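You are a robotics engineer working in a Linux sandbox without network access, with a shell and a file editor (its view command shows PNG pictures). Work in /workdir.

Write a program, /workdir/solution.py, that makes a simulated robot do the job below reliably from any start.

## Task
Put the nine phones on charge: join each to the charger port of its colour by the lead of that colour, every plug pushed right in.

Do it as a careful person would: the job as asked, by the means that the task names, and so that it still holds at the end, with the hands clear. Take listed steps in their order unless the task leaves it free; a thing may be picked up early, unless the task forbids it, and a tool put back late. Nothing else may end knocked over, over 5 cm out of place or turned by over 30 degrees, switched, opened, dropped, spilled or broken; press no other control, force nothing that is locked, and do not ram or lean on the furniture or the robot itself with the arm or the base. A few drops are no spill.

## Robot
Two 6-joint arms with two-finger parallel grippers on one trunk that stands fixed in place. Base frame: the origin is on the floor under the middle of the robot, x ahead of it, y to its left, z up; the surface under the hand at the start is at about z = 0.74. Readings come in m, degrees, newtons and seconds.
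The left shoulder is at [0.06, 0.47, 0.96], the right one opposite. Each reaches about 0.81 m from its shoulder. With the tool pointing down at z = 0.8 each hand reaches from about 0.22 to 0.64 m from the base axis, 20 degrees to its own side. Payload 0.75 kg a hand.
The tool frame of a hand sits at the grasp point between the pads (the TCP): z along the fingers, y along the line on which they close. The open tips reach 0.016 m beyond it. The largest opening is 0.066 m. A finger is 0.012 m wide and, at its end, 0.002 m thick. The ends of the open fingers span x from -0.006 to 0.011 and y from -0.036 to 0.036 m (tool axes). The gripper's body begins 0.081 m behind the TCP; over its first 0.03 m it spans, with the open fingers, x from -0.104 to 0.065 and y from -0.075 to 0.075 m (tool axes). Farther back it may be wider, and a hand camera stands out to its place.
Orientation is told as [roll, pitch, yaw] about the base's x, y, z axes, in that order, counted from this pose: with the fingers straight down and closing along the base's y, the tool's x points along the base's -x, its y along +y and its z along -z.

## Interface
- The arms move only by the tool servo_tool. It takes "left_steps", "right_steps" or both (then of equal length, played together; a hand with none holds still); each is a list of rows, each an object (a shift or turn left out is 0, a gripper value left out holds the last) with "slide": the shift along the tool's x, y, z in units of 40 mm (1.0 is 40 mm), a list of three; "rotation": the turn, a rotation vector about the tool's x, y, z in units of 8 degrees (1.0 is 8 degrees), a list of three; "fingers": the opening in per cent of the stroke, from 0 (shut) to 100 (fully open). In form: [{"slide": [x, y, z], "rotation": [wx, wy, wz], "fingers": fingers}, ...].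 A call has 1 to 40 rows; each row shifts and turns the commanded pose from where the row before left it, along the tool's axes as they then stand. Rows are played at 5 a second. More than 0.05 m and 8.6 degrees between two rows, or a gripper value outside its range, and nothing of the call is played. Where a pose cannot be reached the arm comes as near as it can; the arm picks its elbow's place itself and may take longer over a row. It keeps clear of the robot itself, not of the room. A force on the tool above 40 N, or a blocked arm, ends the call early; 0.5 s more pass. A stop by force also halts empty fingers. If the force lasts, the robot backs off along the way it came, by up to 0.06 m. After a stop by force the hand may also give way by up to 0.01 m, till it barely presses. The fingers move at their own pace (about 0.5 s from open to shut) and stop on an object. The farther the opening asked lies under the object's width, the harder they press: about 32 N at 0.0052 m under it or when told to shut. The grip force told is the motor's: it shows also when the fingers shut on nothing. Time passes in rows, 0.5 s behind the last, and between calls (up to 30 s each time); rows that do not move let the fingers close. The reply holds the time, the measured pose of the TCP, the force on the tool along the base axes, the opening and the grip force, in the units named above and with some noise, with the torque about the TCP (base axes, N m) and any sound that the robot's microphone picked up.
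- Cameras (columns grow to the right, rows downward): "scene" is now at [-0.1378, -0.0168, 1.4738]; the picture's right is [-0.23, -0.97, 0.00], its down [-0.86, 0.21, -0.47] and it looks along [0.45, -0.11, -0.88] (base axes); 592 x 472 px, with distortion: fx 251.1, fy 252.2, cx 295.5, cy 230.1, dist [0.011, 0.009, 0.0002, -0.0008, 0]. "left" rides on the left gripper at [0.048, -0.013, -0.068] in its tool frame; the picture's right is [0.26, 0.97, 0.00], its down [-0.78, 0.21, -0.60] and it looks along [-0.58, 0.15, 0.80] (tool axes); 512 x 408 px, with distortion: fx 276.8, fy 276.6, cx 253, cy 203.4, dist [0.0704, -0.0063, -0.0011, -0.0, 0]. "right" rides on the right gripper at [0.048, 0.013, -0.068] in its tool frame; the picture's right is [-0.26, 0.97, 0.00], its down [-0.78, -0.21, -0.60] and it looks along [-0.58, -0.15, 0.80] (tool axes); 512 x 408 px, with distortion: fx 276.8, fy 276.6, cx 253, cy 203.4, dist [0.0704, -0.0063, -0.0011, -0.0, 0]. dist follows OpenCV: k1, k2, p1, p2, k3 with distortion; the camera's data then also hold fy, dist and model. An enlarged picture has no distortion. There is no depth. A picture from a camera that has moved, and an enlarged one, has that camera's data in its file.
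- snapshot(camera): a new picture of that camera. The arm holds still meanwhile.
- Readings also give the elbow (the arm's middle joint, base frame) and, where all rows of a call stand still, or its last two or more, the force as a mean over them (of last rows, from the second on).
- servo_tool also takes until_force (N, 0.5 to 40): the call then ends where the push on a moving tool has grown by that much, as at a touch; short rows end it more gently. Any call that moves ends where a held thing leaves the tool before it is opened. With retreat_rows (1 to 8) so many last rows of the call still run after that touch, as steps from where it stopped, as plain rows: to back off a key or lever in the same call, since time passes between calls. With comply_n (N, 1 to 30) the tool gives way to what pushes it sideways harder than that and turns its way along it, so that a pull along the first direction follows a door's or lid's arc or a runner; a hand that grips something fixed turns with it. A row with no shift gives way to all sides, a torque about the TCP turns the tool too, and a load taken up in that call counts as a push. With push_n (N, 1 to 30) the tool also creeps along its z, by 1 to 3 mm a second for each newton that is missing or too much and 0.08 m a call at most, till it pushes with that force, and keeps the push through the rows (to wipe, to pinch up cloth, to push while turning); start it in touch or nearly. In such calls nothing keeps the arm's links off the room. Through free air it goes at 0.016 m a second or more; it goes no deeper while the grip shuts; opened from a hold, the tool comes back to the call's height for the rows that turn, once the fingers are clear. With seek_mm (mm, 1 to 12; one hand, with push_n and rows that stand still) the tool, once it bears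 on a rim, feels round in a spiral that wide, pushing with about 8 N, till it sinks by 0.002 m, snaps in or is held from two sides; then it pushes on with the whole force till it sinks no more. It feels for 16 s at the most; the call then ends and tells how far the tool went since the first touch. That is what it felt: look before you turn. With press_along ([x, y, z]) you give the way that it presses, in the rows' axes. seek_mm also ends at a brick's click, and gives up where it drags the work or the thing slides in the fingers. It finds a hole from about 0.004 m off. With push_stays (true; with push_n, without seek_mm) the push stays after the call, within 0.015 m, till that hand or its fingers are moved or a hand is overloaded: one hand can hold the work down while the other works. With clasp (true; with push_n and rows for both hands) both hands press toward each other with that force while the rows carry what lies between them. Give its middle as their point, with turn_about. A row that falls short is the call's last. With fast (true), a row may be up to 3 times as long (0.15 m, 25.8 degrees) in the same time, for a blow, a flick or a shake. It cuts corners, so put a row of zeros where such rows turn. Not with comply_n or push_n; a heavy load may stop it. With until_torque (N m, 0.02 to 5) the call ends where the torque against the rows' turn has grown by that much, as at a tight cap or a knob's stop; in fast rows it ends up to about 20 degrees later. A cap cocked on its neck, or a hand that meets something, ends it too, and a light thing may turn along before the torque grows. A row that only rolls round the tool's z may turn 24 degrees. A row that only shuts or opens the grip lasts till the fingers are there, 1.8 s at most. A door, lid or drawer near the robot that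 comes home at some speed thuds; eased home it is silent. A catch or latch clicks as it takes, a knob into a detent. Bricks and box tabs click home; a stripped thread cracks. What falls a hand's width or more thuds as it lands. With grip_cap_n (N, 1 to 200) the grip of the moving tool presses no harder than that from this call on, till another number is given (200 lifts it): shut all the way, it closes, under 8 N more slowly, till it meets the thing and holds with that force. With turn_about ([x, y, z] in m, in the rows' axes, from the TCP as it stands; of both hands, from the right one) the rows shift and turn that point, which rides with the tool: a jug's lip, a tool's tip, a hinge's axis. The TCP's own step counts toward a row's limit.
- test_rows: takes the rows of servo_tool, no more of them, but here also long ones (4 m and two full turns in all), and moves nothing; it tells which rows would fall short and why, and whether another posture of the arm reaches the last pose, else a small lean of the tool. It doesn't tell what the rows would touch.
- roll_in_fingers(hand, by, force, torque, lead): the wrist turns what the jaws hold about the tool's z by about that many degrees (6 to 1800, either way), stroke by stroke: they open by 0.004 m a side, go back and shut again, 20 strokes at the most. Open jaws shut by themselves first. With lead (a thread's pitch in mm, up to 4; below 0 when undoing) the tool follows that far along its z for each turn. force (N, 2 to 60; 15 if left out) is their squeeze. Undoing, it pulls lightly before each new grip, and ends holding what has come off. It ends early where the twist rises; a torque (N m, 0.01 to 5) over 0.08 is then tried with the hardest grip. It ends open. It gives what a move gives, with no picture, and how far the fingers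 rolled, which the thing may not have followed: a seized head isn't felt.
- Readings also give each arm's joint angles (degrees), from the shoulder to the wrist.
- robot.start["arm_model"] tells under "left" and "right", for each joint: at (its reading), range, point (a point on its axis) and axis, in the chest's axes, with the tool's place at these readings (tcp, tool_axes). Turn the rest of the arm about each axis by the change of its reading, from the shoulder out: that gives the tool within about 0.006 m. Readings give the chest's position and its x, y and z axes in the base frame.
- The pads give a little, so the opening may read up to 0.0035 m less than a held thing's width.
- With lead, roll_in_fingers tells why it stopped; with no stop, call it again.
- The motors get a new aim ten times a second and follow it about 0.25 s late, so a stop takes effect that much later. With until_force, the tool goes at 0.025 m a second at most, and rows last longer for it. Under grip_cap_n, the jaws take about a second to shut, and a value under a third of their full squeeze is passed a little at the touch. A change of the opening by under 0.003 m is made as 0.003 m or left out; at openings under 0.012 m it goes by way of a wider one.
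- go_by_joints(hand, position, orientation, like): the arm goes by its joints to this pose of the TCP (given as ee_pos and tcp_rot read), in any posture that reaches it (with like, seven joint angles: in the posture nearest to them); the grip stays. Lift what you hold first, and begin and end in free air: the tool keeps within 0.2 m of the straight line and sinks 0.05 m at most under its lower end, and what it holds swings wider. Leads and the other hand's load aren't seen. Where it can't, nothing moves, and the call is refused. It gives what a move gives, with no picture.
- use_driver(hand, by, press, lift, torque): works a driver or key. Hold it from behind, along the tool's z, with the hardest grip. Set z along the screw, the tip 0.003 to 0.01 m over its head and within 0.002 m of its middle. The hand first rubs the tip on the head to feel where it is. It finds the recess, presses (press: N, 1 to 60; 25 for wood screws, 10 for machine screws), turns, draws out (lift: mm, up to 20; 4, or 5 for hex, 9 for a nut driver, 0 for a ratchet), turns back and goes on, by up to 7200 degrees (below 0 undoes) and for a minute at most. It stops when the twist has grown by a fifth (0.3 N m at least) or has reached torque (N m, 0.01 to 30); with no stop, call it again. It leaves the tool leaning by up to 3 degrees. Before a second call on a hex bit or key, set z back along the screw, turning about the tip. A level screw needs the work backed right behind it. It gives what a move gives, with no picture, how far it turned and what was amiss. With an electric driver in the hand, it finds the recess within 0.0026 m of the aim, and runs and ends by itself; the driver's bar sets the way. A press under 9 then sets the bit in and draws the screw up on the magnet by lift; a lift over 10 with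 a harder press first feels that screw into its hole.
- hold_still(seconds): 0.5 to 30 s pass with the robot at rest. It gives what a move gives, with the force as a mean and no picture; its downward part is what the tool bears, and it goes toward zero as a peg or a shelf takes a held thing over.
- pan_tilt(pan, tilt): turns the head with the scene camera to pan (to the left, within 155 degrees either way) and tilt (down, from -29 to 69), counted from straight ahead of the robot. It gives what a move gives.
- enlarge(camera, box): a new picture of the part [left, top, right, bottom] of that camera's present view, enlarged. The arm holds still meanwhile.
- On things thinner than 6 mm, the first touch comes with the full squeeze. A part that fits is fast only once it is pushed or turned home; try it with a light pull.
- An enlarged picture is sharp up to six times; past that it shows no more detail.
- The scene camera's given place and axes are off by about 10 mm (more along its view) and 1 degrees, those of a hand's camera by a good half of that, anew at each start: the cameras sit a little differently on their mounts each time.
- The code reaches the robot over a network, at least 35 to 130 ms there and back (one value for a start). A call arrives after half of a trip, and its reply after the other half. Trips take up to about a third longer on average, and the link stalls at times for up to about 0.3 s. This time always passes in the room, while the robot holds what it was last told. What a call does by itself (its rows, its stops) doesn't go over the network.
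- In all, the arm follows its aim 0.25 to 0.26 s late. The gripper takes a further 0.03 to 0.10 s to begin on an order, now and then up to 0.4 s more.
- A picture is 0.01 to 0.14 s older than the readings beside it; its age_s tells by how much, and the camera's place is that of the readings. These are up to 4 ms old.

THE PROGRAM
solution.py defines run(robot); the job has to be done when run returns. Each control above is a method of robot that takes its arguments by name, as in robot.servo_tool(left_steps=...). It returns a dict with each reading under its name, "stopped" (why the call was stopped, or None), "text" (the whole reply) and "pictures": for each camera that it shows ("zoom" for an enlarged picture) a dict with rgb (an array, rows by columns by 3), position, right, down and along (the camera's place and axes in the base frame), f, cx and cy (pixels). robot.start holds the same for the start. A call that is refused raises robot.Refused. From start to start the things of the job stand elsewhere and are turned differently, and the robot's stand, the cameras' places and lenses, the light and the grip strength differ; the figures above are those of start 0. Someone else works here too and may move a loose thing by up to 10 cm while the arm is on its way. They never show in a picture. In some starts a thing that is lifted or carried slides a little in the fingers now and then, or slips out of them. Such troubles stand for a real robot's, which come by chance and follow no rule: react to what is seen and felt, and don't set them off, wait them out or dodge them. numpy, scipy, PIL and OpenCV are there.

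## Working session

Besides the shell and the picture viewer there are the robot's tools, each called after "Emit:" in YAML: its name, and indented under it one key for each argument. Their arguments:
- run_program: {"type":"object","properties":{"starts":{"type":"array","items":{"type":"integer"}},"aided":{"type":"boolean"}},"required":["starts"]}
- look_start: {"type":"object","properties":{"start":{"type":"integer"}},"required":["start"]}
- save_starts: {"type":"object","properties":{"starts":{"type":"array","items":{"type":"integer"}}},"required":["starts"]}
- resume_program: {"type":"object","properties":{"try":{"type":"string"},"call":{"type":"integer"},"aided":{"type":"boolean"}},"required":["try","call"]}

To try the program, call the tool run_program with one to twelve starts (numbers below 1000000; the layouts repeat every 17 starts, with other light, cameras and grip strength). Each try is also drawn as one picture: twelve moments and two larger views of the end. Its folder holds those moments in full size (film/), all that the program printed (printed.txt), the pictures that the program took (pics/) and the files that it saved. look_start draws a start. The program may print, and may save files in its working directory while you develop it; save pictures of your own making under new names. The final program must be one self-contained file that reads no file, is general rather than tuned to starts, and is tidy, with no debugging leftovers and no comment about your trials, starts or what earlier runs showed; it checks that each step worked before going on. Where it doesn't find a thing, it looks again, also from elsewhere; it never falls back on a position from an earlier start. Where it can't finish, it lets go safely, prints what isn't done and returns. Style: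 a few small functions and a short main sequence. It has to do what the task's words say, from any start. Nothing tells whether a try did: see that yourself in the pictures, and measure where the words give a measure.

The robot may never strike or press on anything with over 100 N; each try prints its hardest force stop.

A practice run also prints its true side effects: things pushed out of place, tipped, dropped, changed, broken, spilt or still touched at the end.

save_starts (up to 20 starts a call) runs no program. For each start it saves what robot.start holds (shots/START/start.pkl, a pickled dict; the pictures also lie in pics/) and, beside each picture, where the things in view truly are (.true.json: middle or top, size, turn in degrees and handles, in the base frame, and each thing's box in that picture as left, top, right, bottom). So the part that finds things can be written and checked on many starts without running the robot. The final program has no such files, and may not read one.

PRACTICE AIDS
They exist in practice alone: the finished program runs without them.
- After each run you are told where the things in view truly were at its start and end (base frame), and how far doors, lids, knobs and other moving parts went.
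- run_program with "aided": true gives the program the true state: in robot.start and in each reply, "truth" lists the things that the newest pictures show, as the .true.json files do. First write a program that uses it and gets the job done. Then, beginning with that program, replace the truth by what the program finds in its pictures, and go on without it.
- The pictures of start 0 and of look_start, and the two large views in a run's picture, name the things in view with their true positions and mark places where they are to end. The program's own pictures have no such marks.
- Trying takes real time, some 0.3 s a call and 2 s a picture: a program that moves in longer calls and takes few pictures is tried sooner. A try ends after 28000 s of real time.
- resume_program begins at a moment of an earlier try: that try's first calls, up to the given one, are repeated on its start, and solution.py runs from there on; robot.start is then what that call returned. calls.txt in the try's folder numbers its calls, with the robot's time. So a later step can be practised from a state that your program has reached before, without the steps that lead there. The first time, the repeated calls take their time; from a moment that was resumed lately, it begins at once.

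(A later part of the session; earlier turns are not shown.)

```bash
cd /workdir; cat src/d_vision.py src/e_hand.py
```

```text
# ---------------------------------------------------------------- pictures

class Picture:
    def __init__(self, shot, pose, grey):
        self.rgb = shot["rgb"].astype(np.float32) / np.float32(grey)
        self.place(pose)
        self.focal, self.centre = shot["f"], np.array([shot["cx"], shot["cy"]])
        self.size = np.array(self.rgb.shape[1::-1])
        self.call = shot.get('call') #DBG

    def place(self, pose):
        self.pose, self.eye, self.into_camera = pose, pose[:3, 3], inv(pose)

    def project(self, points):
        local = apply(self.into_camera, points)
        return local[..., :2] / np.maximum(local[..., 2:], 1e-3) * self.focal + self.centre

    def border(self, pixels):
        """How far inside the picture the pixels lie."""
        return np.minimum(pixels, self.size - 1 - pixels).min(-1)

    def pixels_per_mm(self, point):
        return self.focal * MM / norm(point - self.eye)


def camera_pose(shot):
    return frame_from_axes(shot["position"], [shot["right"], shot["down"], shot["along"]])


class Camera:
    def __init__(self, robot, name, shot):
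        self.robot, self.name = robot, name
        self.raw = Picture(shot, np.eye(4), 1)
        self.grey = np.full(3, 100.0)

    def enlarge(self, pose, points):
        """An enlarged picture that takes in these points, the camera being at about this pose."""
        pixels = self.raw.project(apply(inv(pose), points))
        size = self.raw.size
        low, high = np.clip(pixels.min(0), 0, size), np.clip(pixels.max(0), 0, size)
        half = size / 2 * np.clip(((high - low) / size).max(), 1 / 6, 1)
        middle = np.clip((low + high) / 2, half, size - half)
        box = np.r_[middle - half, middle + half].round().astype(int).tolist()
        shot = self.robot.enlarge(camera=self.name, box=box)["pictures"]["zoom"]
        return Picture(shot, camera_pose(shot), self.grey)

    def balance(self, picture, points):
        """Take the colour of the mat at these points for grey."""
        pixels = picture.project(points)
        u, v = pixels[picture.border(pixels) > 0].astype(int).T
        self.grey = self.grey * np.median(picture.rgb[v, u], axis=0)


def resample(image, pixels):
    pixels = pixels.astype(np.float32)
    return cv2.remap(image, pixels[..., 0], pixels[..., 1], cv2.INTER_LINEAR)


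def tinted(rgb, colour):
    """How much of that colour each pixel has: 1 for the plain colour, 0 for grey or, with white, for black."""
    if colour == WHITE:
        return rgb.min(2) / np.float32(TINTS[WHITE].min())
    hue = TINTS[colour] - TINTS[colour].mean()
    other = np.cross(hue, np.ones(3) / np.sqrt(3))
    return (rgb @ np.float32(hue) - np.abs(rgb @ np.float32(other))) / np.float32(hue @ hue)


def name_colours(rgb):
    """For each pixel the index of its tint, or -1; glare may have added white to a lead's colour."""
    light = norm(rgb, axis=2) / np.sqrt(3) + 1e-6
    labels, best = np.full(light.shape, -1), np.full(light.shape, np.cos(rad(10)))
    for colour, tint in enumerate(TINTS):
        for glare in (0, 0.35, 0.8) if colour != WOOD else (0,):
            shade = tint + glare
            likeness = rgb @ np.float32(shade / norm(shade)) / (light * np.sqrt(3))
            better = (likeness > best) & (light > (0.4 * norm(shade) if glare else 0.2))
            labels[better], best[better] = colour, likeness[better]
    around = cv2.medianBlur(np.clip(light * 80, 0, 255).astype(np.uint8), 51) / 80
    labels[(labels == WHITE) & (light < np.maximum(1.45 * around, 0.85))] = -1
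    return labels


class TopView:
    """Pictures laid on a level plane at one pixel a millimetre, each pixel named by its colour."""

    def __init__(self, pictures, low, high, z):
        self.points = grid(np.arange(low[0], high[0], MM), np.arange(low[1], high[1], MM), z)
        self.eye = pictures[0].eye
        self.rgb = np.zeros(self.points.shape, np.float32)
        depth = np.zeros(self.points.shape[:2])
        for picture in pictures:
            pixels = picture.project(self.points)
            smooth = cv2.GaussianBlur(picture.rgb, (0, 0), 0.4 * max(1, picture.pixels_per_mm(self.points.mean((0, 1)))))
            better = picture.border(pixels) > depth
            self.rgb[better], depth[better] = resample(smooth, pixels)[better], picture.border(pixels)[better]
        self.seen = depth > 0
        self.labels = name_colours(self.rgb)

    def index(self, points):
        return (np.asarray(points) - self.points[0, 0])[..., :2] / MM

    def shadow(self, bodies):
        """What these convex bodies hide."""
        mask = np.zeros(self.labels.shape, np.uint8)
        for body in bodies:
            rays = body - self.eye
            flat = self.eye + rays * (self.points[0, 0, 2] - self.eye[2]) / np.minimum(rays[:, 2:], -MM)
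            cv2.fillConvexPoly(mask, cv2.convexHull(self.index(flat)[:, ::-1].round().astype(np.int32)), 1)
        return mask > 0


# ---------------------------------------------------------------- fitting outlines

def hull_samples(picture, pose, corners, spacing):
    """Points along the outline of a convex body, with their outward normals in the picture."""
    pixels = picture.project(apply(pose, corners))
    ring = cv2.convexHull(pixels.astype(np.float32), returnPoints=False)[:, 0]
    return line_samples(picture, pose, corners[np.r_[ring, ring[0]]], pixels.mean(0), spacing)


def line_samples(picture, pose, corners, inside, spacing):
    pixels = picture.project(apply(pose, corners))
    edges = np.diff(pixels, axis=0)
    lengths = norm(edges, axis=1) + 1e-9
    normals = edges[:, ::-1] * [1, -1] / lengths[:, None]
    normals *= np.sign(((pixels[:-1] - inside) * normals).sum(1))[:, None]
    ends = np.cumsum(lengths)
    stations = np.arange(spacing / 2, ends[-1], spacing)
    edge = np.searchsorted(ends, stations)
    back = ((ends[edge] - stations) / lengths[edge])[:, None]
    return corners[edge] * back + corners[edge + 1] * (1 - back), normals[edge]


def uncovered(picture, points, covers, clearance):
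    """Which points are in the picture and not behind one of the convex covers."""
    pixels = picture.project(points)
    free = picture.border(pixels) > 3
    for cover in covers:
        hull = cv2.convexHull(picture.project(cover).astype(np.float32))
        free &= np.array([cv2.pointPolygonTest(hull, (u, v), True) < -clearance for u, v in pixels.tolist()], bool)
    return free


def find_edges(image, pixels, normals, reach):
    """Along each normal, where the image falls most steeply, and how steeply."""
    steps = np.linspace(-reach, reach, 21)
    lines = pixels[:, None] + steps[:, None] * normals[:, None]
    sideways = normals[:, None, ::-1] * [1.5, -1.5]
    smooth = cv2.GaussianBlur(image, (0, 0), max(0.8, reach / 10))
    values = sum(map_coordinates(smooth, (lines + k * sideways).T[::-1], order=1, mode="nearest").T for k in (-1, 0, 1))
    fall = np.maximum(-np.gradient(values / 3, axis=1), 0)
    peak = (fall * np.exp(-(steps / reach) ** 2)).argmax(1)
    top = fall[np.arange(len(fall)), peak]
    weight = np.maximum(fall - top[:, None] / 2, 1e-9) * (np.abs(np.arange(21) - peak[:, None]) <= 4)
    return weight @ steps / weight.sum(1), top


def fit_outline(picture, image, outline, pose, expected, spread, reaches):
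    """Move a pose till its outline lies on the image's edges; returns it with the share of the outline that does.

    `spread` tells how far, along its own axes, the pose may lie from the expected one; `reaches` are in mm."""
    share = 0.0
    for reach in reaches:
        points, normals = outline(pose)
        if len(points) < 8:
            return pose, 0.0
        scale = picture.pixels_per_mm(apply(pose, points.mean(0)))
        reach = max(reach * scale, 3)
        pixels = picture.project(apply(pose, points))
        offsets, strength = find_edges(image, pixels, normals, reach)
        trust = np.minimum(1, strength / (np.percentile(strength, 70) / 2 + 1e-9)) ** 2
        jacobian = np.array([((picture.project(apply(pose @ frame(e[:3], e[3:]), points)) - pixels) * normals).sum(1)
                             for e in 1e-5 * np.eye(6)]).T / 1e-5
        drift, step, noise = difference(expected, pose), np.zeros(6), max(0.7, reach / 8)
        for tolerance in (6, 3, 1.5, 1, 1):
            weight = trust / (1 + ((jacobian @ step - offsets) / (tolerance * noise)) ** 2) ** 2 / (3 * noise) ** 2
            step = np.linalg.solve(jacobian.T @ (jacobian * weight[:, None]) + np.diag(1 / spread ** 2),
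                                   jacobian.T @ (weight * offsets) - drift / spread ** 2)
        pose = pose @ frame(step[:3], step[3:])
        share = np.mean((np.abs(jacobian @ step - offsets) < max(0.7, 0.07 * scale)) & (trust > 0.1))
    note('fit', pic=picture.call, px=picture.project(apply(pose, points)), found=pixels + offsets[:, None] * normals, share=share) #DBG
    return pose, share


def spread_of(millimetres, degrees):
    return np.r_[np.broadcast_to(millimetres, 3) * MM, rad(np.broadcast_to(degrees, 3))]


# ---------------------------------------------------------------- fingers

def finger_corners(width, side):
    return (FINGER + width / 2 * Y) * [1, side, 1]


def finger_cover(tool, width, side):
    """A convex body that hides what a finger hides."""
    upper = np.array([[-25, 5, -40], [-15, 35, -40], [13, 26, -30], [22, 8, -30]]) * MM
    return apply(tool, np.r_[finger_corners(width, side), (upper + width / 2 * Y) * [1, side, 1]])


def fit_fingers(picture, tool, width):
    """The pose of the tool as this picture shows it."""
    def outline(pose):
        parts = []
        for side in (1, -1):
            corners = finger_corners(width, side)
            inside = picture.project(apply(pose, corners)).mean(0)
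            parts.append(line_samples(picture, pose, corners, inside, 5))
        points, normals = map(np.vstack, zip(*parts))
        keep = uncovered(picture, apply(pose, points), [], 0)
        return points[keep], normals[keep]

    image = -np.log(picture.rgb.max(2) + 0.2)
    sight = (tool[:3, 3] - picture.eye) / norm(tool[:3, 3] - picture.eye)
    return max((fit_outline(picture, image, outline, shifted(tool, far * MM * sight), tool, spread_of(10, 0.4),
                            (7, 5, 3, 2, 1, 0.5)) for far in (-12, 0, 12)), key=lambda fit: fit[1])


# ---------------------------------------------------------------- plugs

def plug_template(kind, heading, sight):
    """What a plug that lies this way covers in a top view."""
    mask = np.zeros((64, 64), np.uint8)
    cable = kind.sleeve * [1, 0.7, 0.7] - 5 * MM * X
    for part in (kind.body, kind.sleeve, cable):
        points = apply(frame(turn=heading * Z), part - kind.middle)
        flat = points[:, :2] - points[:, 2:] * sight[:2] / sight[2]
        hull = cv2.convexHull(np.round((flat[:, ::-1] / MM + 32) * 8).astype(np.int32))
        cv2.fillConvexPoly(mask, hull, 1, cv2.LINE_8, 3)
    return cv2.erode(mask, np.ones((2, 2), np.uint8)).astype(np.float32)


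def station_bodies(station):
    return [apply(station, box_around((low + high) / 2, (high - low) / 2)) for low, high in STATION]


def find_plugs(view, colour, allowed):
    """Each blob of that colour, as {kind: (score, pose)}."""
    mask = ((view.labels == colour) & allowed).astype(np.uint8)
    cores = cv2.morphologyEx(mask, cv2.MORPH_OPEN, cv2.getStructuringElement(cv2.MORPH_ELLIPSE, (7, 7)))
    _, _, stats, centres = cv2.connectedComponentsWithStats(cores)
    padded, blobs = np.pad(mask, 40).astype(np.float32), []
    for area, (column, row) in zip(stats[1:, 4], centres[1:].round().astype(int)):
        if not 60 < area < 1100:
            continue
        patch, sight, blob = padded[row:row + 80, column:column + 80], view.points[row, column] - view.eye, {}
        for kind in (LARGE, SMALL):
            blob[kind] = 0, None
            for heading in rad(np.arange(-180, 180, 6)):
                template = plug_template(kind, heading, sight)
                hits = cv2.matchTemplate(patch, template, cv2.TM_CCORR)
                near = cv2.matchTemplate(patch, cv2.dilate(template, np.ones((7, 7), np.uint8)), cv2.TM_CCORR)
                _, score, _, (dc, dr) = cv2.minMaxLoc(hits / (template.sum() + near - hits))
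                if score > blob[kind][0]:
                    middle = view.points[row, column] + np.array([dr - 8, dc - 8, 0]) * MM
                    blob[kind] = score, frame(middle, heading * Z) @ frame(-kind.middle)
        blobs.append(blob)
    return blobs


def best_plugs(blobs, kinds):
    """The blobs that best pass for plugs of these kinds, as {kind: pose}."""
    options = [{kind: blob[kind] for kind, blob in ((LARGE, a), (SMALL, b)) if blob and kind in kinds and blob[kind][0] > 0.55}
               for a in blobs + [None] for b in blobs + [None] if a is None or a is not b]
    best = max(options, key=lambda option: sum(score for score, _ in option.values()))
    return {kind: frame((0, 0, kind.height / 2 - 0.004)) @ pose for kind, (_, pose) in best.items()}


def fit_plug(picture, colour, kind, pose, expected, spread, held=False):
    """Fit a plug's body and sleeve. A held one hides the far finger, whose pad dents its edge."""
    covers = picture.fingers[:1] if held else picture.fingers

    def outline(pose):
        scale = picture.pixels_per_mm(pose[:3, 3])
        parts = []
        for part, other in ((kind.body, kind.sleeve), (kind.sleeve, kind.body)):
            points, normals = hull_samples(picture, pose, part, 0.6 * scale)
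            keep = uncovered(picture, apply(pose, points), covers + [apply(pose, other)], 0.4 * scale)
            keep &= points[:, 0] > -kind.length - 7.5 * MM
            if held:
                keep &= (np.abs(points[:, 1]) < kind.width / 2 - 2 * MM) | (np.abs(points[:, 0] + 10 * MM) > 7 * MM)
            parts.append((points[keep], normals[keep]))
        return tuple(map(np.vstack, zip(*parts)))

    return fit_outline(picture, tinted(picture.rgb, colour), outline, pose, expected, spread, (3, 2, 1.2, 0.7, 0.4, 0.3))


# ---------------------------------------------------------------- ports

def find_station(pictures, low, high):
    """The station's pose, from the lower edges of the nine coloured plates, and how much of them shows."""
    view = TopView(pictures, low, high, TABLE + PORT_HEIGHT - PLATE)
    edge = np.r_[np.full((8, 30), -1 / 240), np.full((14, 30), 1 / 420)]
    plates = [cv2.filter2D((view.labels == colour).astype(np.float32), -1, edge, anchor=(15, 8)) for colour in range(9)]
    best = 0, frame()
    for heading in rad(np.arange(-12, 13)):
        steps = np.outer(4 - np.arange(9), [-np.sin(heading), np.cos(heading)]) * PITCH / MM
        score = sum(np.roll(plate, -step.round().astype(int), (0, 1)) for plate, step in zip(plates, steps)) / 9
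        if score.max() > best[0]:
            best = score.max(), frame(view.points[np.unravel_index(score.argmax(), score.shape)] + PLATE * Z, heading * Z)
    return best


def find_port(picture, colour, kind, port, reach, covers, least=0.45):
    """The dark hole with a bright rim in that colour which lies within reach in the port's plane, or None."""
    cell, margin = 0.25 * MM, 32
    steps = np.arange(-margin - int(reach / cell), margin + int(reach / cell) + 1) * cell
    points = apply(port, steps[None, :, None] * Y + steps[:, None, None] * Z)
    pixels, hidden = picture.project(points), np.zeros(picture.rgb.shape[:2], np.uint8)
    for cover in covers:
        cv2.fillConvexPoly(hidden, cv2.convexHull(picture.project(cover).round().astype(np.int32)), 1)
    patch, shown = resample(picture.rgb, pixels), (picture.border(pixels) > 0) & (resample(hidden, pixels) == 0)
    light = cv2.GaussianBlur(np.log(patch.min(2) + 0.15), (0, 0), 1)
    score, (across, up) = 0, (kind.port / cell).round().astype(int)
    for axis, half, window in ((0, up, (2 * across - 1, 1)), (1, across, (1, 2 * up - 1))):
        rise = cv2.blur(np.clip((np.roll(light, -1, axis) - np.roll(light, 1, axis)) / 0.4, -1, 1) * shown, window)
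        score += (np.roll(rise, -half, axis) - np.roll(rise, half, axis)) / 4
    score = (score * (cv2.blur(tinted(patch, colour), (61, 41)) > 0.06))[margin:-margin, margin:-margin]
    best = points[margin:, margin:][np.unravel_index(score.argmax(), score.shape)]
    find_port.score = score.max() #DBG
    return shifted(port, best - port[:3, 3]) if score.max() > least else None


def fit_port(picture, kind, pose, expected, spread, covers):
    """Fit the inner edge of a port's rim."""
    def outline(pose):
        scale = picture.pixels_per_mm(pose[:3, 3])
        points, normals = hull_samples(picture, pose, np.array(rounded(0, *2 * kind.port, 0)), max(3, 0.5 * scale))
        keep = uncovered(picture, apply(pose, points), covers, 0.7 * scale)
        return points[keep], normals[keep]

    return fit_outline(picture, -picture.rgb.min(2), outline, pose, expected, spread, (1, 0.7, 0.5, 0.4))

# ---------------------------------------------------------------- an arm with its camera

# Views of the ports: how far to the hand's side, heading, lean, how far back and how high.
VIEWS = [(0.06, 0, 30, 0.1, 0.08), (0.14, 0, 35, 0.07, 0.05), (0.13, 25, 25, 0.09, 0.08), (0.06, -30, 30, 0.08, 0.07),
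         (0.12, 0, 12, 0.07, 0.12)]


class SeeingArm(Arm):
    """An arm that looks through its hand's camera and learns where the station is."""

    def __init__(self, robot, side):
        super().__init__(robot, side)
        shot = robot.start["pictures"][side]
        self.camera = Camera(robot, side, shot)
        self.seat = self.mount = inv(self.pose) @ camera_pose(shot)
        self.station = None

    def look(self, points):
        picture = self.camera.enlarge(self.pose @ self.seat, points)
        self.refine(picture.pose @ inv(self.mount))
        picture.place(self.pose @ self.seat)
        picture.fingers = [finger_cover(self.pose, self.width, side) for side in (-self.sign, self.sign)]
        note('cam', pose=picture.pose, grey=self.camera.grey, tool=self.pose, fingers=picture.fingers, width=self.width, q=self.q, side=self.side) #DBG
        return picture

    def find_fingers(self, station):
        """Learn the camera's grey from the mat and its true seat from the fingertips."""
        mat = apply(station, grid(np.arange(-0.1, 0.2, 0.01), self.sign * np.arange(0.26, 0.42, 0.01), -PORT_HEIGHT))
        self.camera.balance(self.look(mat.reshape(-1, 3)), mat)
        best = 0.4
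        for opening in (0.04, 0.025, 0.05, 0.032):
            self.fingers(opening)
            picture = self.look(apply(self.pose, box_around(6 * MM * Z, [0.012, opening / 2 + 0.012, 0.012])))
            seen, share = fit_fingers(picture, self.pose, self.width)
            say(self.side, 'fingers', round(share, 2), difference(self.pose, seen) * U) #DBG
            if share > best - 0.1:
                self.seat, best = inv(seen) @ picture.pose, max(best, share)
                if share > 0.8 and norm(difference(self.pose, seen)[:3]) < 2 * MM:
                    return

    def sight_ports(self, picture, reach):
        """Each port that the picture shows: its place in the station, and where the camera sees it."""
        found = []
        for colour, kind in PLUGS:
            port = self.station @ port_place(colour, kind)
            hole = find_port(picture, colour, kind, port, reach, []) if picture.border(picture.project(port[:3, 3])) > 0 else None
            for far in (0, 0.08, -0.08, 0.16, -0.16) if hole is not None else ():
                begin = shifted(hole, far * (hole[:3, 3] - picture.eye))
                seen, share = fit_port(picture, kind, begin, begin, spread_of(10, 4), picture.fingers)
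                if share > 0.7:
                    found.append((port_place(colour, kind)[:3, 3], apply(picture.into_camera, seen[:3, 3])))
                    break
        return np.array(found).reshape(-1, 2, 3)

    def adjust(self, sightings, expected):
        """Choose the joints' offsets and the station's pose that explain the sightings; returns the misses in mm."""
        spread = np.r_[rad([0.7, 0.7, 0.7, 3.5, 2, 3]), 0.03, 0.03, rad(1.2)]

        def misses(values):
            self.chain.offsets, (x, y, turn) = (values * spread)[:6], (values * spread)[6:]
            self.station = expected @ frame((x, y, 0), turn * Z)
            points = [(apply(inv(self.chain.forward(q)[0] @ self.seat) @ self.station, found[:, 0]), found[:, 1])
                      for q, found in sightings]
            return np.vstack([point * seen[:, 2:] / point[:, 2:] - seen for point, seen in points])[:, :2].ravel() / MM

        values = np.zeros(9)
        for tolerance in (10, 3, 0.6):
            def costs(values):
                miss = misses(values) / tolerance
                return np.r_[miss / (1 + miss ** 2) ** 0.4, values]
            values = least_squares(costs, values, max_nfev=15).x
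        return norm(misses(values).reshape(-1, 2), axis=1)

    def calibrate(self, guess):
        """Look at the ports from several sides, to learn where they are and how the joints differ from their readings."""
        sightings, expected, good = [], guess, 0
        for aside, heading, lean, back, height in VIEWS * 2:
            y = self.sign * max(self.sign * guess[1, 3] + aside, aside - 0.04)
            target = np.array([(guess if self.station is None else self.station)[0, 3], y, TABLE + 0.05])
            goal = frame(target, self.sign * rad(heading) * Z) @ hand_pose((-back, 0, height), lean)
            if self.chain.margin(self.chain.solve(goal)) < 2:
                continue
            self.move(goal, opening=STROKE)
            if not good:
                _, seen = find_station([self.look(box_around(guess[:3, 3], 0.25))], guess[:2, 3] - (0.08, 0.3), guess[:2, 3] + (0.08, 0.3))
                self.station = expected = frame(seen[:3, 3], heading_of(guess) * Z)
                target[0] = expected[0, 3]
            target[1] = np.clip(y, *self.station[1, 3] + np.array([-0.125, 0.125]))
            picture = self.look(box_around(target + 0.02 * X, [0.02, 0.07, 0.045]))
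            found = self.sight_ports(picture, 0.02)
            if len(found) >= 3:
                sightings.append((self.q, found))
                misses = self.adjust(sightings, expected)
                good = np.sum(misses < 1)
                say(self.side, 'view', heading, len(found), good, np.median(misses), np.degrees(self.chain.offsets), self.station[:3, 3] * 1e3, np.degrees(heading_of(self.station))) #DBG
            if len(sightings) >= 4 and good >= 16:
                return
        if good < 6:
            raise Trouble("the %s hand does not see the ports" % self.side)
```

```bash
cd /workdir; cat src/f_work.py src/g_scene.py
```

```text
# ---------------------------------------------------------------- handling plugs

CARRY, TRANSIT = TABLE + 0.3, TABLE + 0.18   # heights of the tool with a hanging lead, and without
LEANS = (-20, -10, 0, 10, 20, 25, 30, 35, 40, 45, 50)
FORCES = (5, 9, 13, 17, 21, 25, 29)
# Where to aim the nose, in mm to the left of and above the port's middle: a row of touches for each look at the port.
AIMS = [[(0, 0), (0, 0), (0, 0), (0, -1)], [(0, 0), (1.3, 0), (-1.3, 0), (0, 1.2)], [(0, 0), (0, -1.8), (1.3, 1), (-1.3, 1)]]
Seat = namedtuple("Seat", "hand lean pose")   # which hand pushed a plug in, with which lean, and where the plug then was


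def grip_pose(kind, lean):
    """The tool in the frame of a plug that lies flat: fingertips all but on the table, just behind the nose."""
    tool = hand_pose((0, 0, 0), lean)
    tips = apply(tool, FINGER[1:3])
    return shifted(tool, (-4.5 * MM - tips[:, 0].max(), 0, 0.3 * MM - kind.height / 2 - tips[:, 2].min()))


def common(a, b):
    """The choices that two tables of costs share, with their costs added."""
    return {choice: a[choice] + b[choice] for choice in a if choice in b}


def cheapest(costs):
    if not costs:
        raise Trouble("no grip fits")
    return min(costs, key=costs.get)


class Hand(SeeingArm):
    """Takes up plugs, lays them down and pushes them in. Places are given in the station's frame."""

    def __init__(self, robot, side):
        super().__init__(robot, side)
        self.held = self.kind = self.lean = None   # the plug in the tool's frame, its kind, and the grip on it
        self.home = None                           # where it may be laid down
        self.obstacles = STATION
        self.rest = hand_pose((0.36, 0.46 * self.sign, 1.06), 15)

    def table_grips(self, kind, place):
        """How awkward each possible grip is on a plug that lies here."""
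        costs = {}
        for lean in LEANS:
            tool = place @ grip_pose(kind, lean)
            room = min(clearance(apply(tool, GRIPPER), self.obstacles), clearance(apply(self.station @ tool, GRIPPER), FOOT))
            if room > 2 * MM:
                costs[self, lean] = abs(lean - 28) / 20 + max(0, 1 - room / 0.012) + self.strain(self.station @ tool)
        return {grip: cost for grip, cost in costs.items() if cost < np.inf}

    def port_grips(self, colour, kind):
        port = self.station @ port_place(colour, kind)
        costs = {(self, lean): abs(lean - 30) / 10 + self.strain(*[port @ frame(x * X) @ grip_pose(kind, lean) for x in (0.004, -0.035)])
                 for lean in LEANS if lean >= 10}
        return {grip: cost for grip, cost in costs.items() if cost < np.inf}

    def travel(self, goal, opening=STROKE):
        """With empty fingers: over everything on the table to the goal."""
        here, over = self.pose, []
        if norm((goal - here)[:2, 3]) > 0.09:
            over = [self.at_height(pose, TRANSIT) for pose in (here, goal) if pose[2, 3] < TRANSIT - 0.02]
        self.move(*over, goal, step=0.048, opening=opening)

    def park(self):
        if norm((self.rest - self.pose)[:3, 3]) > 0.04:
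            self.travel(self.rest, None)

    def hover(self, kind, plug, lean):
        """Go to where the camera has a good view of a plug."""
        self.travel(self.eased(shifted(level(plug) @ frame(-0.03 * X) @ grip_pose(kind, lean), 0.07 * Z)))

    def blobs(self, colour, middle, reach):
        """What looks like a plug of that colour on the table around this point."""
        view = TopView([self.look(box_around(middle, [reach, reach, 0]))], middle[:2] - reach, middle[:2] + reach, middle[2])
        return find_plugs(view, colour, ~view.shadow(station_bodies(self.station)))

    def measure(self, colour, kind, plug, spread):
        """Fit a plug that lies at about this pose, or somewhat nearer or farther; returns the pose and its share."""
        picture, best = self.look(apply(plug, kind.box * 1.2)), (plug, 0)
        for far in (0, -0.05, 0.05):
            begin = shifted(plug, far * (plug[:3, 3] - picture.eye))
            best = max(best, fit_plug(picture, colour, kind, begin, begin, spread), key=lambda fit: fit[1])
            if best[1] > 0.8:
                break
        say('   fit', round(best[1], 2), difference(plug, best[0]) * U) #DBG
        return best

    def spot(self, colour, kind, guess):
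        """The pose of a plug that lies near the guess."""
        for reach in (0.07, 0.14):
            blobs = self.blobs(colour, apply(guess, kind.middle), reach)
            for blob in sorted(blobs, key=lambda blob: blob[LARGE][0] + blob[SMALL][0] - 3 * blob[kind][0]):
                score, pose = blob[kind]
                if score > 0.45:
                    plug, share = self.measure(colour, kind, pose, spread_of(10, (5, 5, 10)))
                    say('   spot', round(score, 2), (plug - guess)[:3, 3] * 1e3) #DBG
                    if share > 0.55:
                        return plug
        raise Trouble("%s is not where it was" % plug_name(colour, kind))

    def pick(self, colour, kind, place, lean, wanted):
        """Take up a plug that lies near this place, with this lean or else with another of the wanted grips."""
        plug = self.station @ place
        for _ in range(2):
            guess = level(plug)
            self.hover(kind, guess, lean)
            plug = self.spot(colour, kind, guess)
            grips = common(self.table_grips(kind, inv(self.station) @ plug), wanted)
            _, lean = cheapest({grip: cost + 2 * (grip[1] != lean) for grip, cost in grips.items()})
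            if norm((plug - guess)[:3, 3]) < 0.04:
                break
        say('  pick', self.side, lean, (inv(self.station) @ plug)[:3, 3] * 1e3, np.degrees(turn_of(inv(self.station) @ plug))) #DBG
        self.home = lying(kind, *(inv(self.station) @ plug)[:2, 3])
        self.grasp(colour, kind, plug, lean)

    def grasp(self, colour, kind, plug, lean):
        grip = grip_pose(kind, lean)
        self.move(self.eased(shifted(plug @ grip, 0.04 * Z)), shifted(plug @ grip, 0.012 * Z), step=0.02, opening=kind.width + 0.012)
        plug, share = self.measure(colour, kind, plug, spread_of(3, 2))
        if share < 0.4:
            raise Trouble("%s has moved" % plug_name(colour, kind))
        self.nudge(shifted(plug @ grip, 5 * MM * Z))
        for _ in range(3):
            if norm((plug @ grip - self.pose)[:3, 3]) > 1.5 * MM:
                self.nudge(plug @ grip, free=False)
        say('   at grip', difference(plug @ grip, self.pose) * U, self.reply[self.side + '_contact_force']) #DBG
        if norm((plug @ grip - self.pose)[:3, 3]) > 4.5 * MM:
            raise Trouble("something is in the way beside %s" % plug_name(colour, kind))
        if (self.pose - plug @ grip)[2, 3] > 1.5 * MM:
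            self.relax()
        self.kind, self.lean = kind, lean
        self.held = inv(grip) @ frame(difference(inv(grip), inv(self.pose) @ plug)[:3] * [1, 0, 1])
        self.fingers(0)
        self.check_grip(colour)

    def holds(self):
        return self.kind is not None and abs(self.width + 1.2 * MM - self.kind.width) < 1.5 * MM

    def check_grip(self, colour):
        if not self.holds():
            say('   width', self.width) #DBG
            raise Trouble("%s is not in the fingers" % plug_name(colour, self.kind))

    def carry(self, place):
        """Lift the whole lead, take it round the front of the station and let it fold behind its plug, just over the place."""
        goal = self.station @ place @ inv(self.held)
        top = shifted(goal, (0.04, 0, 0.19))
        path = [self.pose, top]
        if abs((top - self.pose)[1, 3]) > 0.15:
            lane = self.station[0, 3]
            path[1:1] = [shifted(end, (lane - end[0, 3]) * X) for end in path if end[0, 3] > lane + 0.05]
        self.move(self.at_height(self.pose, TABLE + 0.12), *[self.at_height(pose, CARRY) for pose in path], self.eased(top))
        self.home = place
        self.move(*[self.eased(between(top, goal, share)) for share in (0.45, 0.9)], step=0.02)

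    def set_down(self, place):
        goal = self.station @ place @ inv(self.held)
        self.move(shifted(goal, 8 * MM * Z), step=0.02)
        self.nudge(shifted(goal, MM * Z), free=False)
        self.let_go()

    def let_go(self):
        self.fingers(min(self.width + 0.011, STROKE))
        self.held = self.kind = None
        self.move(self.eased(shifted(self.pose, (-0.005, 0, 0.04))), step=0.02)

    def withdraw(self):
        """Lay down what is still held, and clear the table."""
        if self.holds():
            goal = self.station @ self.home @ inv(self.held)
            try:
                self.move(self.eased(shifted(self.pose, 0.002 * Z - 0.015 * (self.pose @ self.held)[:3, 0])), step=0.01)
                if norm((goal - self.pose)[:2, 3]) > 0.18:
                    self.carry(self.home)
                else:
                    self.move(self.at_height(goal, max(self.pose[2, 3], goal[2, 3] + 0.015)), step=0.02)
                self.set_down(self.home)
            except Trouble:
                self.let_go()
        elif self.kind is not None:
            self.let_go()
        self.park()

    def nose_at(self, port):
        """Where the tip of the held plug is, in the port's frame."""
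        return apply(inv(port) @ self.pose @ self.held, self.kind.nose * X)

    def pose_for(self, port, tip):
        """The tool's pose that puts the tip of the held plug here, in mm in the port's frame."""
        return port @ frame(np.array(tip) * MM - self.kind.nose * X) @ inv(self.held)

    def aside(self, colour):
        """From how many mm to the right the held plug can come to its port, pushing the cables of joined leads aside."""
        port = self.station @ port_place(colour, self.kind)
        return next((y for y in (40, 22, 10) if self.strain(*[self.pose_for(port, (x, -y, 0)) for x in (-3, -30)]) < np.inf), 0)

    def measure_grip(self, colour):
        """Measure how the plug sits in the fingers."""
        self.check_grip(colour)
        picture = self.look(apply(self.pose @ self.held, self.kind.box))
        expected = self.pose @ self.held
        best = expected, 0
        for x, z, pitch in ((0, 0, 0), (0, -3, 0), (0, 3, 0), (0, 0, 15), (0, 0, -15), (-4, 0, 0), (4, 0, 0), (0, -3, -25), (0, -3, 25)):
            begin = expected @ frame(self.kind.middle + (x * MM, 0, z * MM), rad(pitch) * Y) @ frame(-self.kind.middle)
            fit = fit_plug(picture, colour, self.kind, begin, begin, spread_of((4, 0.5, 4), (1, 10, 1)), held=True)
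            best = max(best, fit, key=lambda fit: fit[1])
            if best[1] > 0.8:
                break
        say('   held', round(best[1], 2), difference(expected, best[0]) * U, self.width) #DBG
        toe, heel = apply(inv(best[0]) @ self.pose, FINGER[1:3])
        if best[1] < 0.45 or toe[0] > -MM or heel[2] > MM:
            raise Trouble("%s sits badly in the fingers" % plug_name(colour, self.kind))
        self.held = inv(self.pose) @ best[0]

    def sight_port(self, colour, port, reach):
        """The port, moved within its plane to where the camera sees it past the held plug, or None."""
        kind, plug = self.kind, self.pose @ self.held
        picture = self.look(apply(port, box_around(0, [0, 0.01 + reach, 0.006 + reach])))
        covers = picture.fingers + [apply(plug, kind.body), apply(plug, kind.metal)]
        hole = find_port(picture, colour, kind, port, reach, covers)
        if hole is None:
            say('   port not found', round(float(find_port.score), 2)) #DBG
            return None
        seen, share = fit_port(picture, kind, hole, hole, spread_of((2, 2, 2), (1, 0.4, 0.4)), covers)
        say('   port', round(float(find_port.score), 2), round(share, 2), difference(port, seen) * U, 'nose', self.nose_at(seen) * 1e3) #DBG
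        middle, eye = apply(inv(port), [seen[:3, 3], picture.eye])
        return port @ frame(middle - (middle - eye) * middle[0] / (middle - eye)[0]) if share > 0.55 else None

    def line_up(self, colour):
        """Measure the held plug beside its port, then the port from the front; returns the port's pose."""
        port = self.station @ port_place(colour, self.kind)
        self.move(self.pose_for(port, (-30, -self.aside(colour), 2)), step=0.025)
        self.measure_grip(colour)
        for inward, below in ((5, 3), (8, 8), (2, 10)):
            self.move(self.pose_for(port, (-22, -self.sign * inward, -below)), step=0.02)
            seen = self.sight_port(colour, port, 0.01)
            if seen is not None:
                self.nudge(self.pose_for(seen, (-12, -self.sign * 2, -1)))
                nearer = self.sight_port(colour, seen, 0.002)
                return seen if nearer is None else nearer
        raise Trouble("the port for %s is not in view" % plug_name(colour, self.kind))

    def sweep_in(self, colour, port):
        """Bring the nose to its port along the face, so that no cable stays between the two."""
        aside = min(self.aside(colour), 20)
        for tip in ((-9, -aside, 0), (-3, -aside, 0), (-3, -2, 0)):
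            self.nudge(self.pose_for(port, tip), free=False)

    def touch(self, port, aim):
        """Feed the plug's tip to the port's mouth."""
        for gap in (3, 0.5, -1.5, -1.5, -1.5):
            self.nudge(self.pose_for(port, (-gap, *aim)), free=gap == 0.5)
            say('     gap', gap, self.nose_at(port) * 1e3) #DBG
            if gap < 0 and norm(self.nose_at(port)[1:] / MM - aim) < 0.7:
                return

    def press(self, port, aim):
        """Push harder step by step, as long as the plug goes in; tells whether it snapped home."""
        snaps, tips = self.snaps, [self.nose_at(port) / MM]
        for force in FORCES:
            self.push(self.pose_for(port, (min(tips[-1][0] + 2, 11), *aim)), port[:3, 0], force)
            tips.append(self.nose_at(port) / MM)
            say('   press', force, tips[-1], self.reply[self.side + '_contact_force'], self.snaps - snaps) #DBG
            stuck = force > 10 and tips[-1][0] - tips[1][0] < 0.8
            if self.snaps > snaps or stuck or norm(tips[-1][1:] - aim) > 3.5:
                break
        self.relax()
        return self.snaps > snaps

    def insert(self, colour):
        """Push the held plug right into its port, and let go; returns its seat."""
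        for aims in AIMS:
            port = self.line_up(colour)
            self.station[:3, 3] += (port - self.station @ port_place(colour, self.kind))[:3, 3] * 0.7
            self.sweep_in(colour, port)
            for aim in aims:
                self.touch(port, aim)
                if self.press(port, aim):
                    say('   IN', self.nose_at(port) * 1e3) #DBG
                    seat = Seat(self, self.lean, self.pose @ self.held)
                    self.let_go()
                    return seat
                say('MISSED', aim) #DBG
                self.nudge(self.pose_for(port, (-5, *aim)), free=False)
                self.check_grip(colour)
            self.move(self.pose_for(port, (-18, 0, 0)), step=0.01)
        raise Trouble("%s does not go in" % plug_name(colour, self.kind))

    def pull_out(self, seat):
        """Draw the held plug straight out of its port."""
        for force in FORCES:
            self.push(shifted(self.pose, -2 * MM * seat[:3, 0]), -seat[:3, 0], force)
            say('   pull', force, self.nose_at(seat) * 1e3, self.pops) #DBG
            if self.nose_at(seat)[0] < -2 * MM:
                break
        self.relax()
        if self.nose_at(seat)[0] > 0:
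            self.let_go()
            raise Trouble("a plug does not come out")
        self.move(self.pose_for(seat, (-20, 0, 0)), step=0.01)

    def find_seated(self, colour, kind, seat):
        """The pose of a plug that was pushed in here, or None if the port shows empty."""
        plug, share = self.measure(colour, kind, seat, spread_of((5, 1.5, 1), 3))
        if share > 0.55:
            return plug
        picture = self.look(apply(seat, box_around(0, 0.016)))
        return seat if find_port(picture, colour, kind, seat, 0.003, picture.fingers, 0.7) is None else None


# ---------------------------------------------------------------- the view from the head

class Scene:
    """The table as the head's camera shows it, in the station's frame."""

    def __init__(self, robot):
        self.robot = robot

    def find_station(self):
        for pan, tilt in ((0, 50), (0, 58), (12, 50), (-12, 50)):
            self.robot.pan_tilt(pan=pan, tilt=tilt)
            shot = self.robot.snapshot(camera="scene")["pictures"]["scene"]
            self.camera, self.pose = Camera(self.robot, "scene", shot), camera_pose(shot)
            self.station = frame((0.48, 0, TABLE + PORT_HEIGHT))
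            self.camera.balance(self.tile(0), grid(np.arange(0.3, 0.42, 0.005), np.arange(-0.2, 0.2, 0.005), TABLE))
            share, self.station = find_station(self.tiles(), (0.3, -0.5), (0.7, 0.5))
            if share > 0.4:
                return
        raise Trouble("the charger is not in view")

    def tile(self, y):
        return self.camera.enlarge(self.pose, apply(self.station, box_around([0.02, y, -PORT_HEIGHT], [0.3, 0.21, 0])))

    def tiles(self):
        return [self.tile(y) for y in (0.41, 0, -0.41)]

    def survey(self, seated):
        pictures = self.tiles()
        for picture in pictures:
            picture.place(inv(self.station) @ picture.pose)
        self.view = TopView(pictures, (-0.28, -0.62), (0.32, 0.62), 0.004 - PORT_HEIGHT)
        self.open = ~self.view.shadow(station_bodies(np.eye(4)) + [apply(port_place(*plug), plug[1].body) for plug in seated])
        self.leads = np.full(self.open.shape, -1)
        for colour in range(9):
            mask = (self.view.labels == colour) & self.open & (self.view.points[..., 0] > -0.22)
            self.leads[cv2.morphologyEx(mask.astype(np.uint8), cv2.MORPH_OPEN, np.ones((2, 2), np.uint8)) > 0] = colour
        note('survey', rgb=cv2.imencode('.jpg', np.clip(self.view.rgb[::-1, ::-1, ::-1] * 110, 0, 255).astype('u1'))[1]) #DBG

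    def plugs(self, colour, kinds):
        """Where the loose plugs of that colour lie, as {kind: pose}."""
        return best_plugs(find_plugs(self.view, colour, self.open), kinds)

    def patch(self, low, high):
        """The colours of the leads' pixels in a rectangle."""
        (top, left), (bottom, right) = self.view.index([[*low, 0], [*high, 0]]).clip(0).astype(int)
        patch = self.leads[top:bottom, left:right]
        return patch[patch >= 0]

    def lying_in(self, low, high):
        """The colours of the leads that reach into a rectangle."""
        return [colour for colour, count in enumerate(np.bincount(self.patch(low, high), minlength=9)) if count > 60]

    def crowding(self, colour, x, y):
        """How much the other leads are in the way of this one, if its large plug is laid here."""
        within, beside = ((self.patch((x - 0.15 - gap, y - 0.06 - gap), (x + 0.012 + gap, y + 0.018 + gap)) != colour).sum()
                          for gap in (0, 0.02))
        return min(within / 40, 6) + min(beside / 200, 2)

    def hemmed(self, colour, kind, plug):
        """How much other leads lie where the fingers would come down beside this plug."""
        sides = grid(np.arange(-0.018, 0, MM), np.outer((1, -1), kind.width / 2 + np.arange(7) * MM).ravel(), 0)
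        index = self.view.index(apply(plug, sides)).round().astype(int).clip(0, np.array(self.leads.shape) - 1)
        found = self.leads[index[..., 0], index[..., 1]]
        return min(((found >= 0) & (found != colour)).sum() / 8, 5)
```

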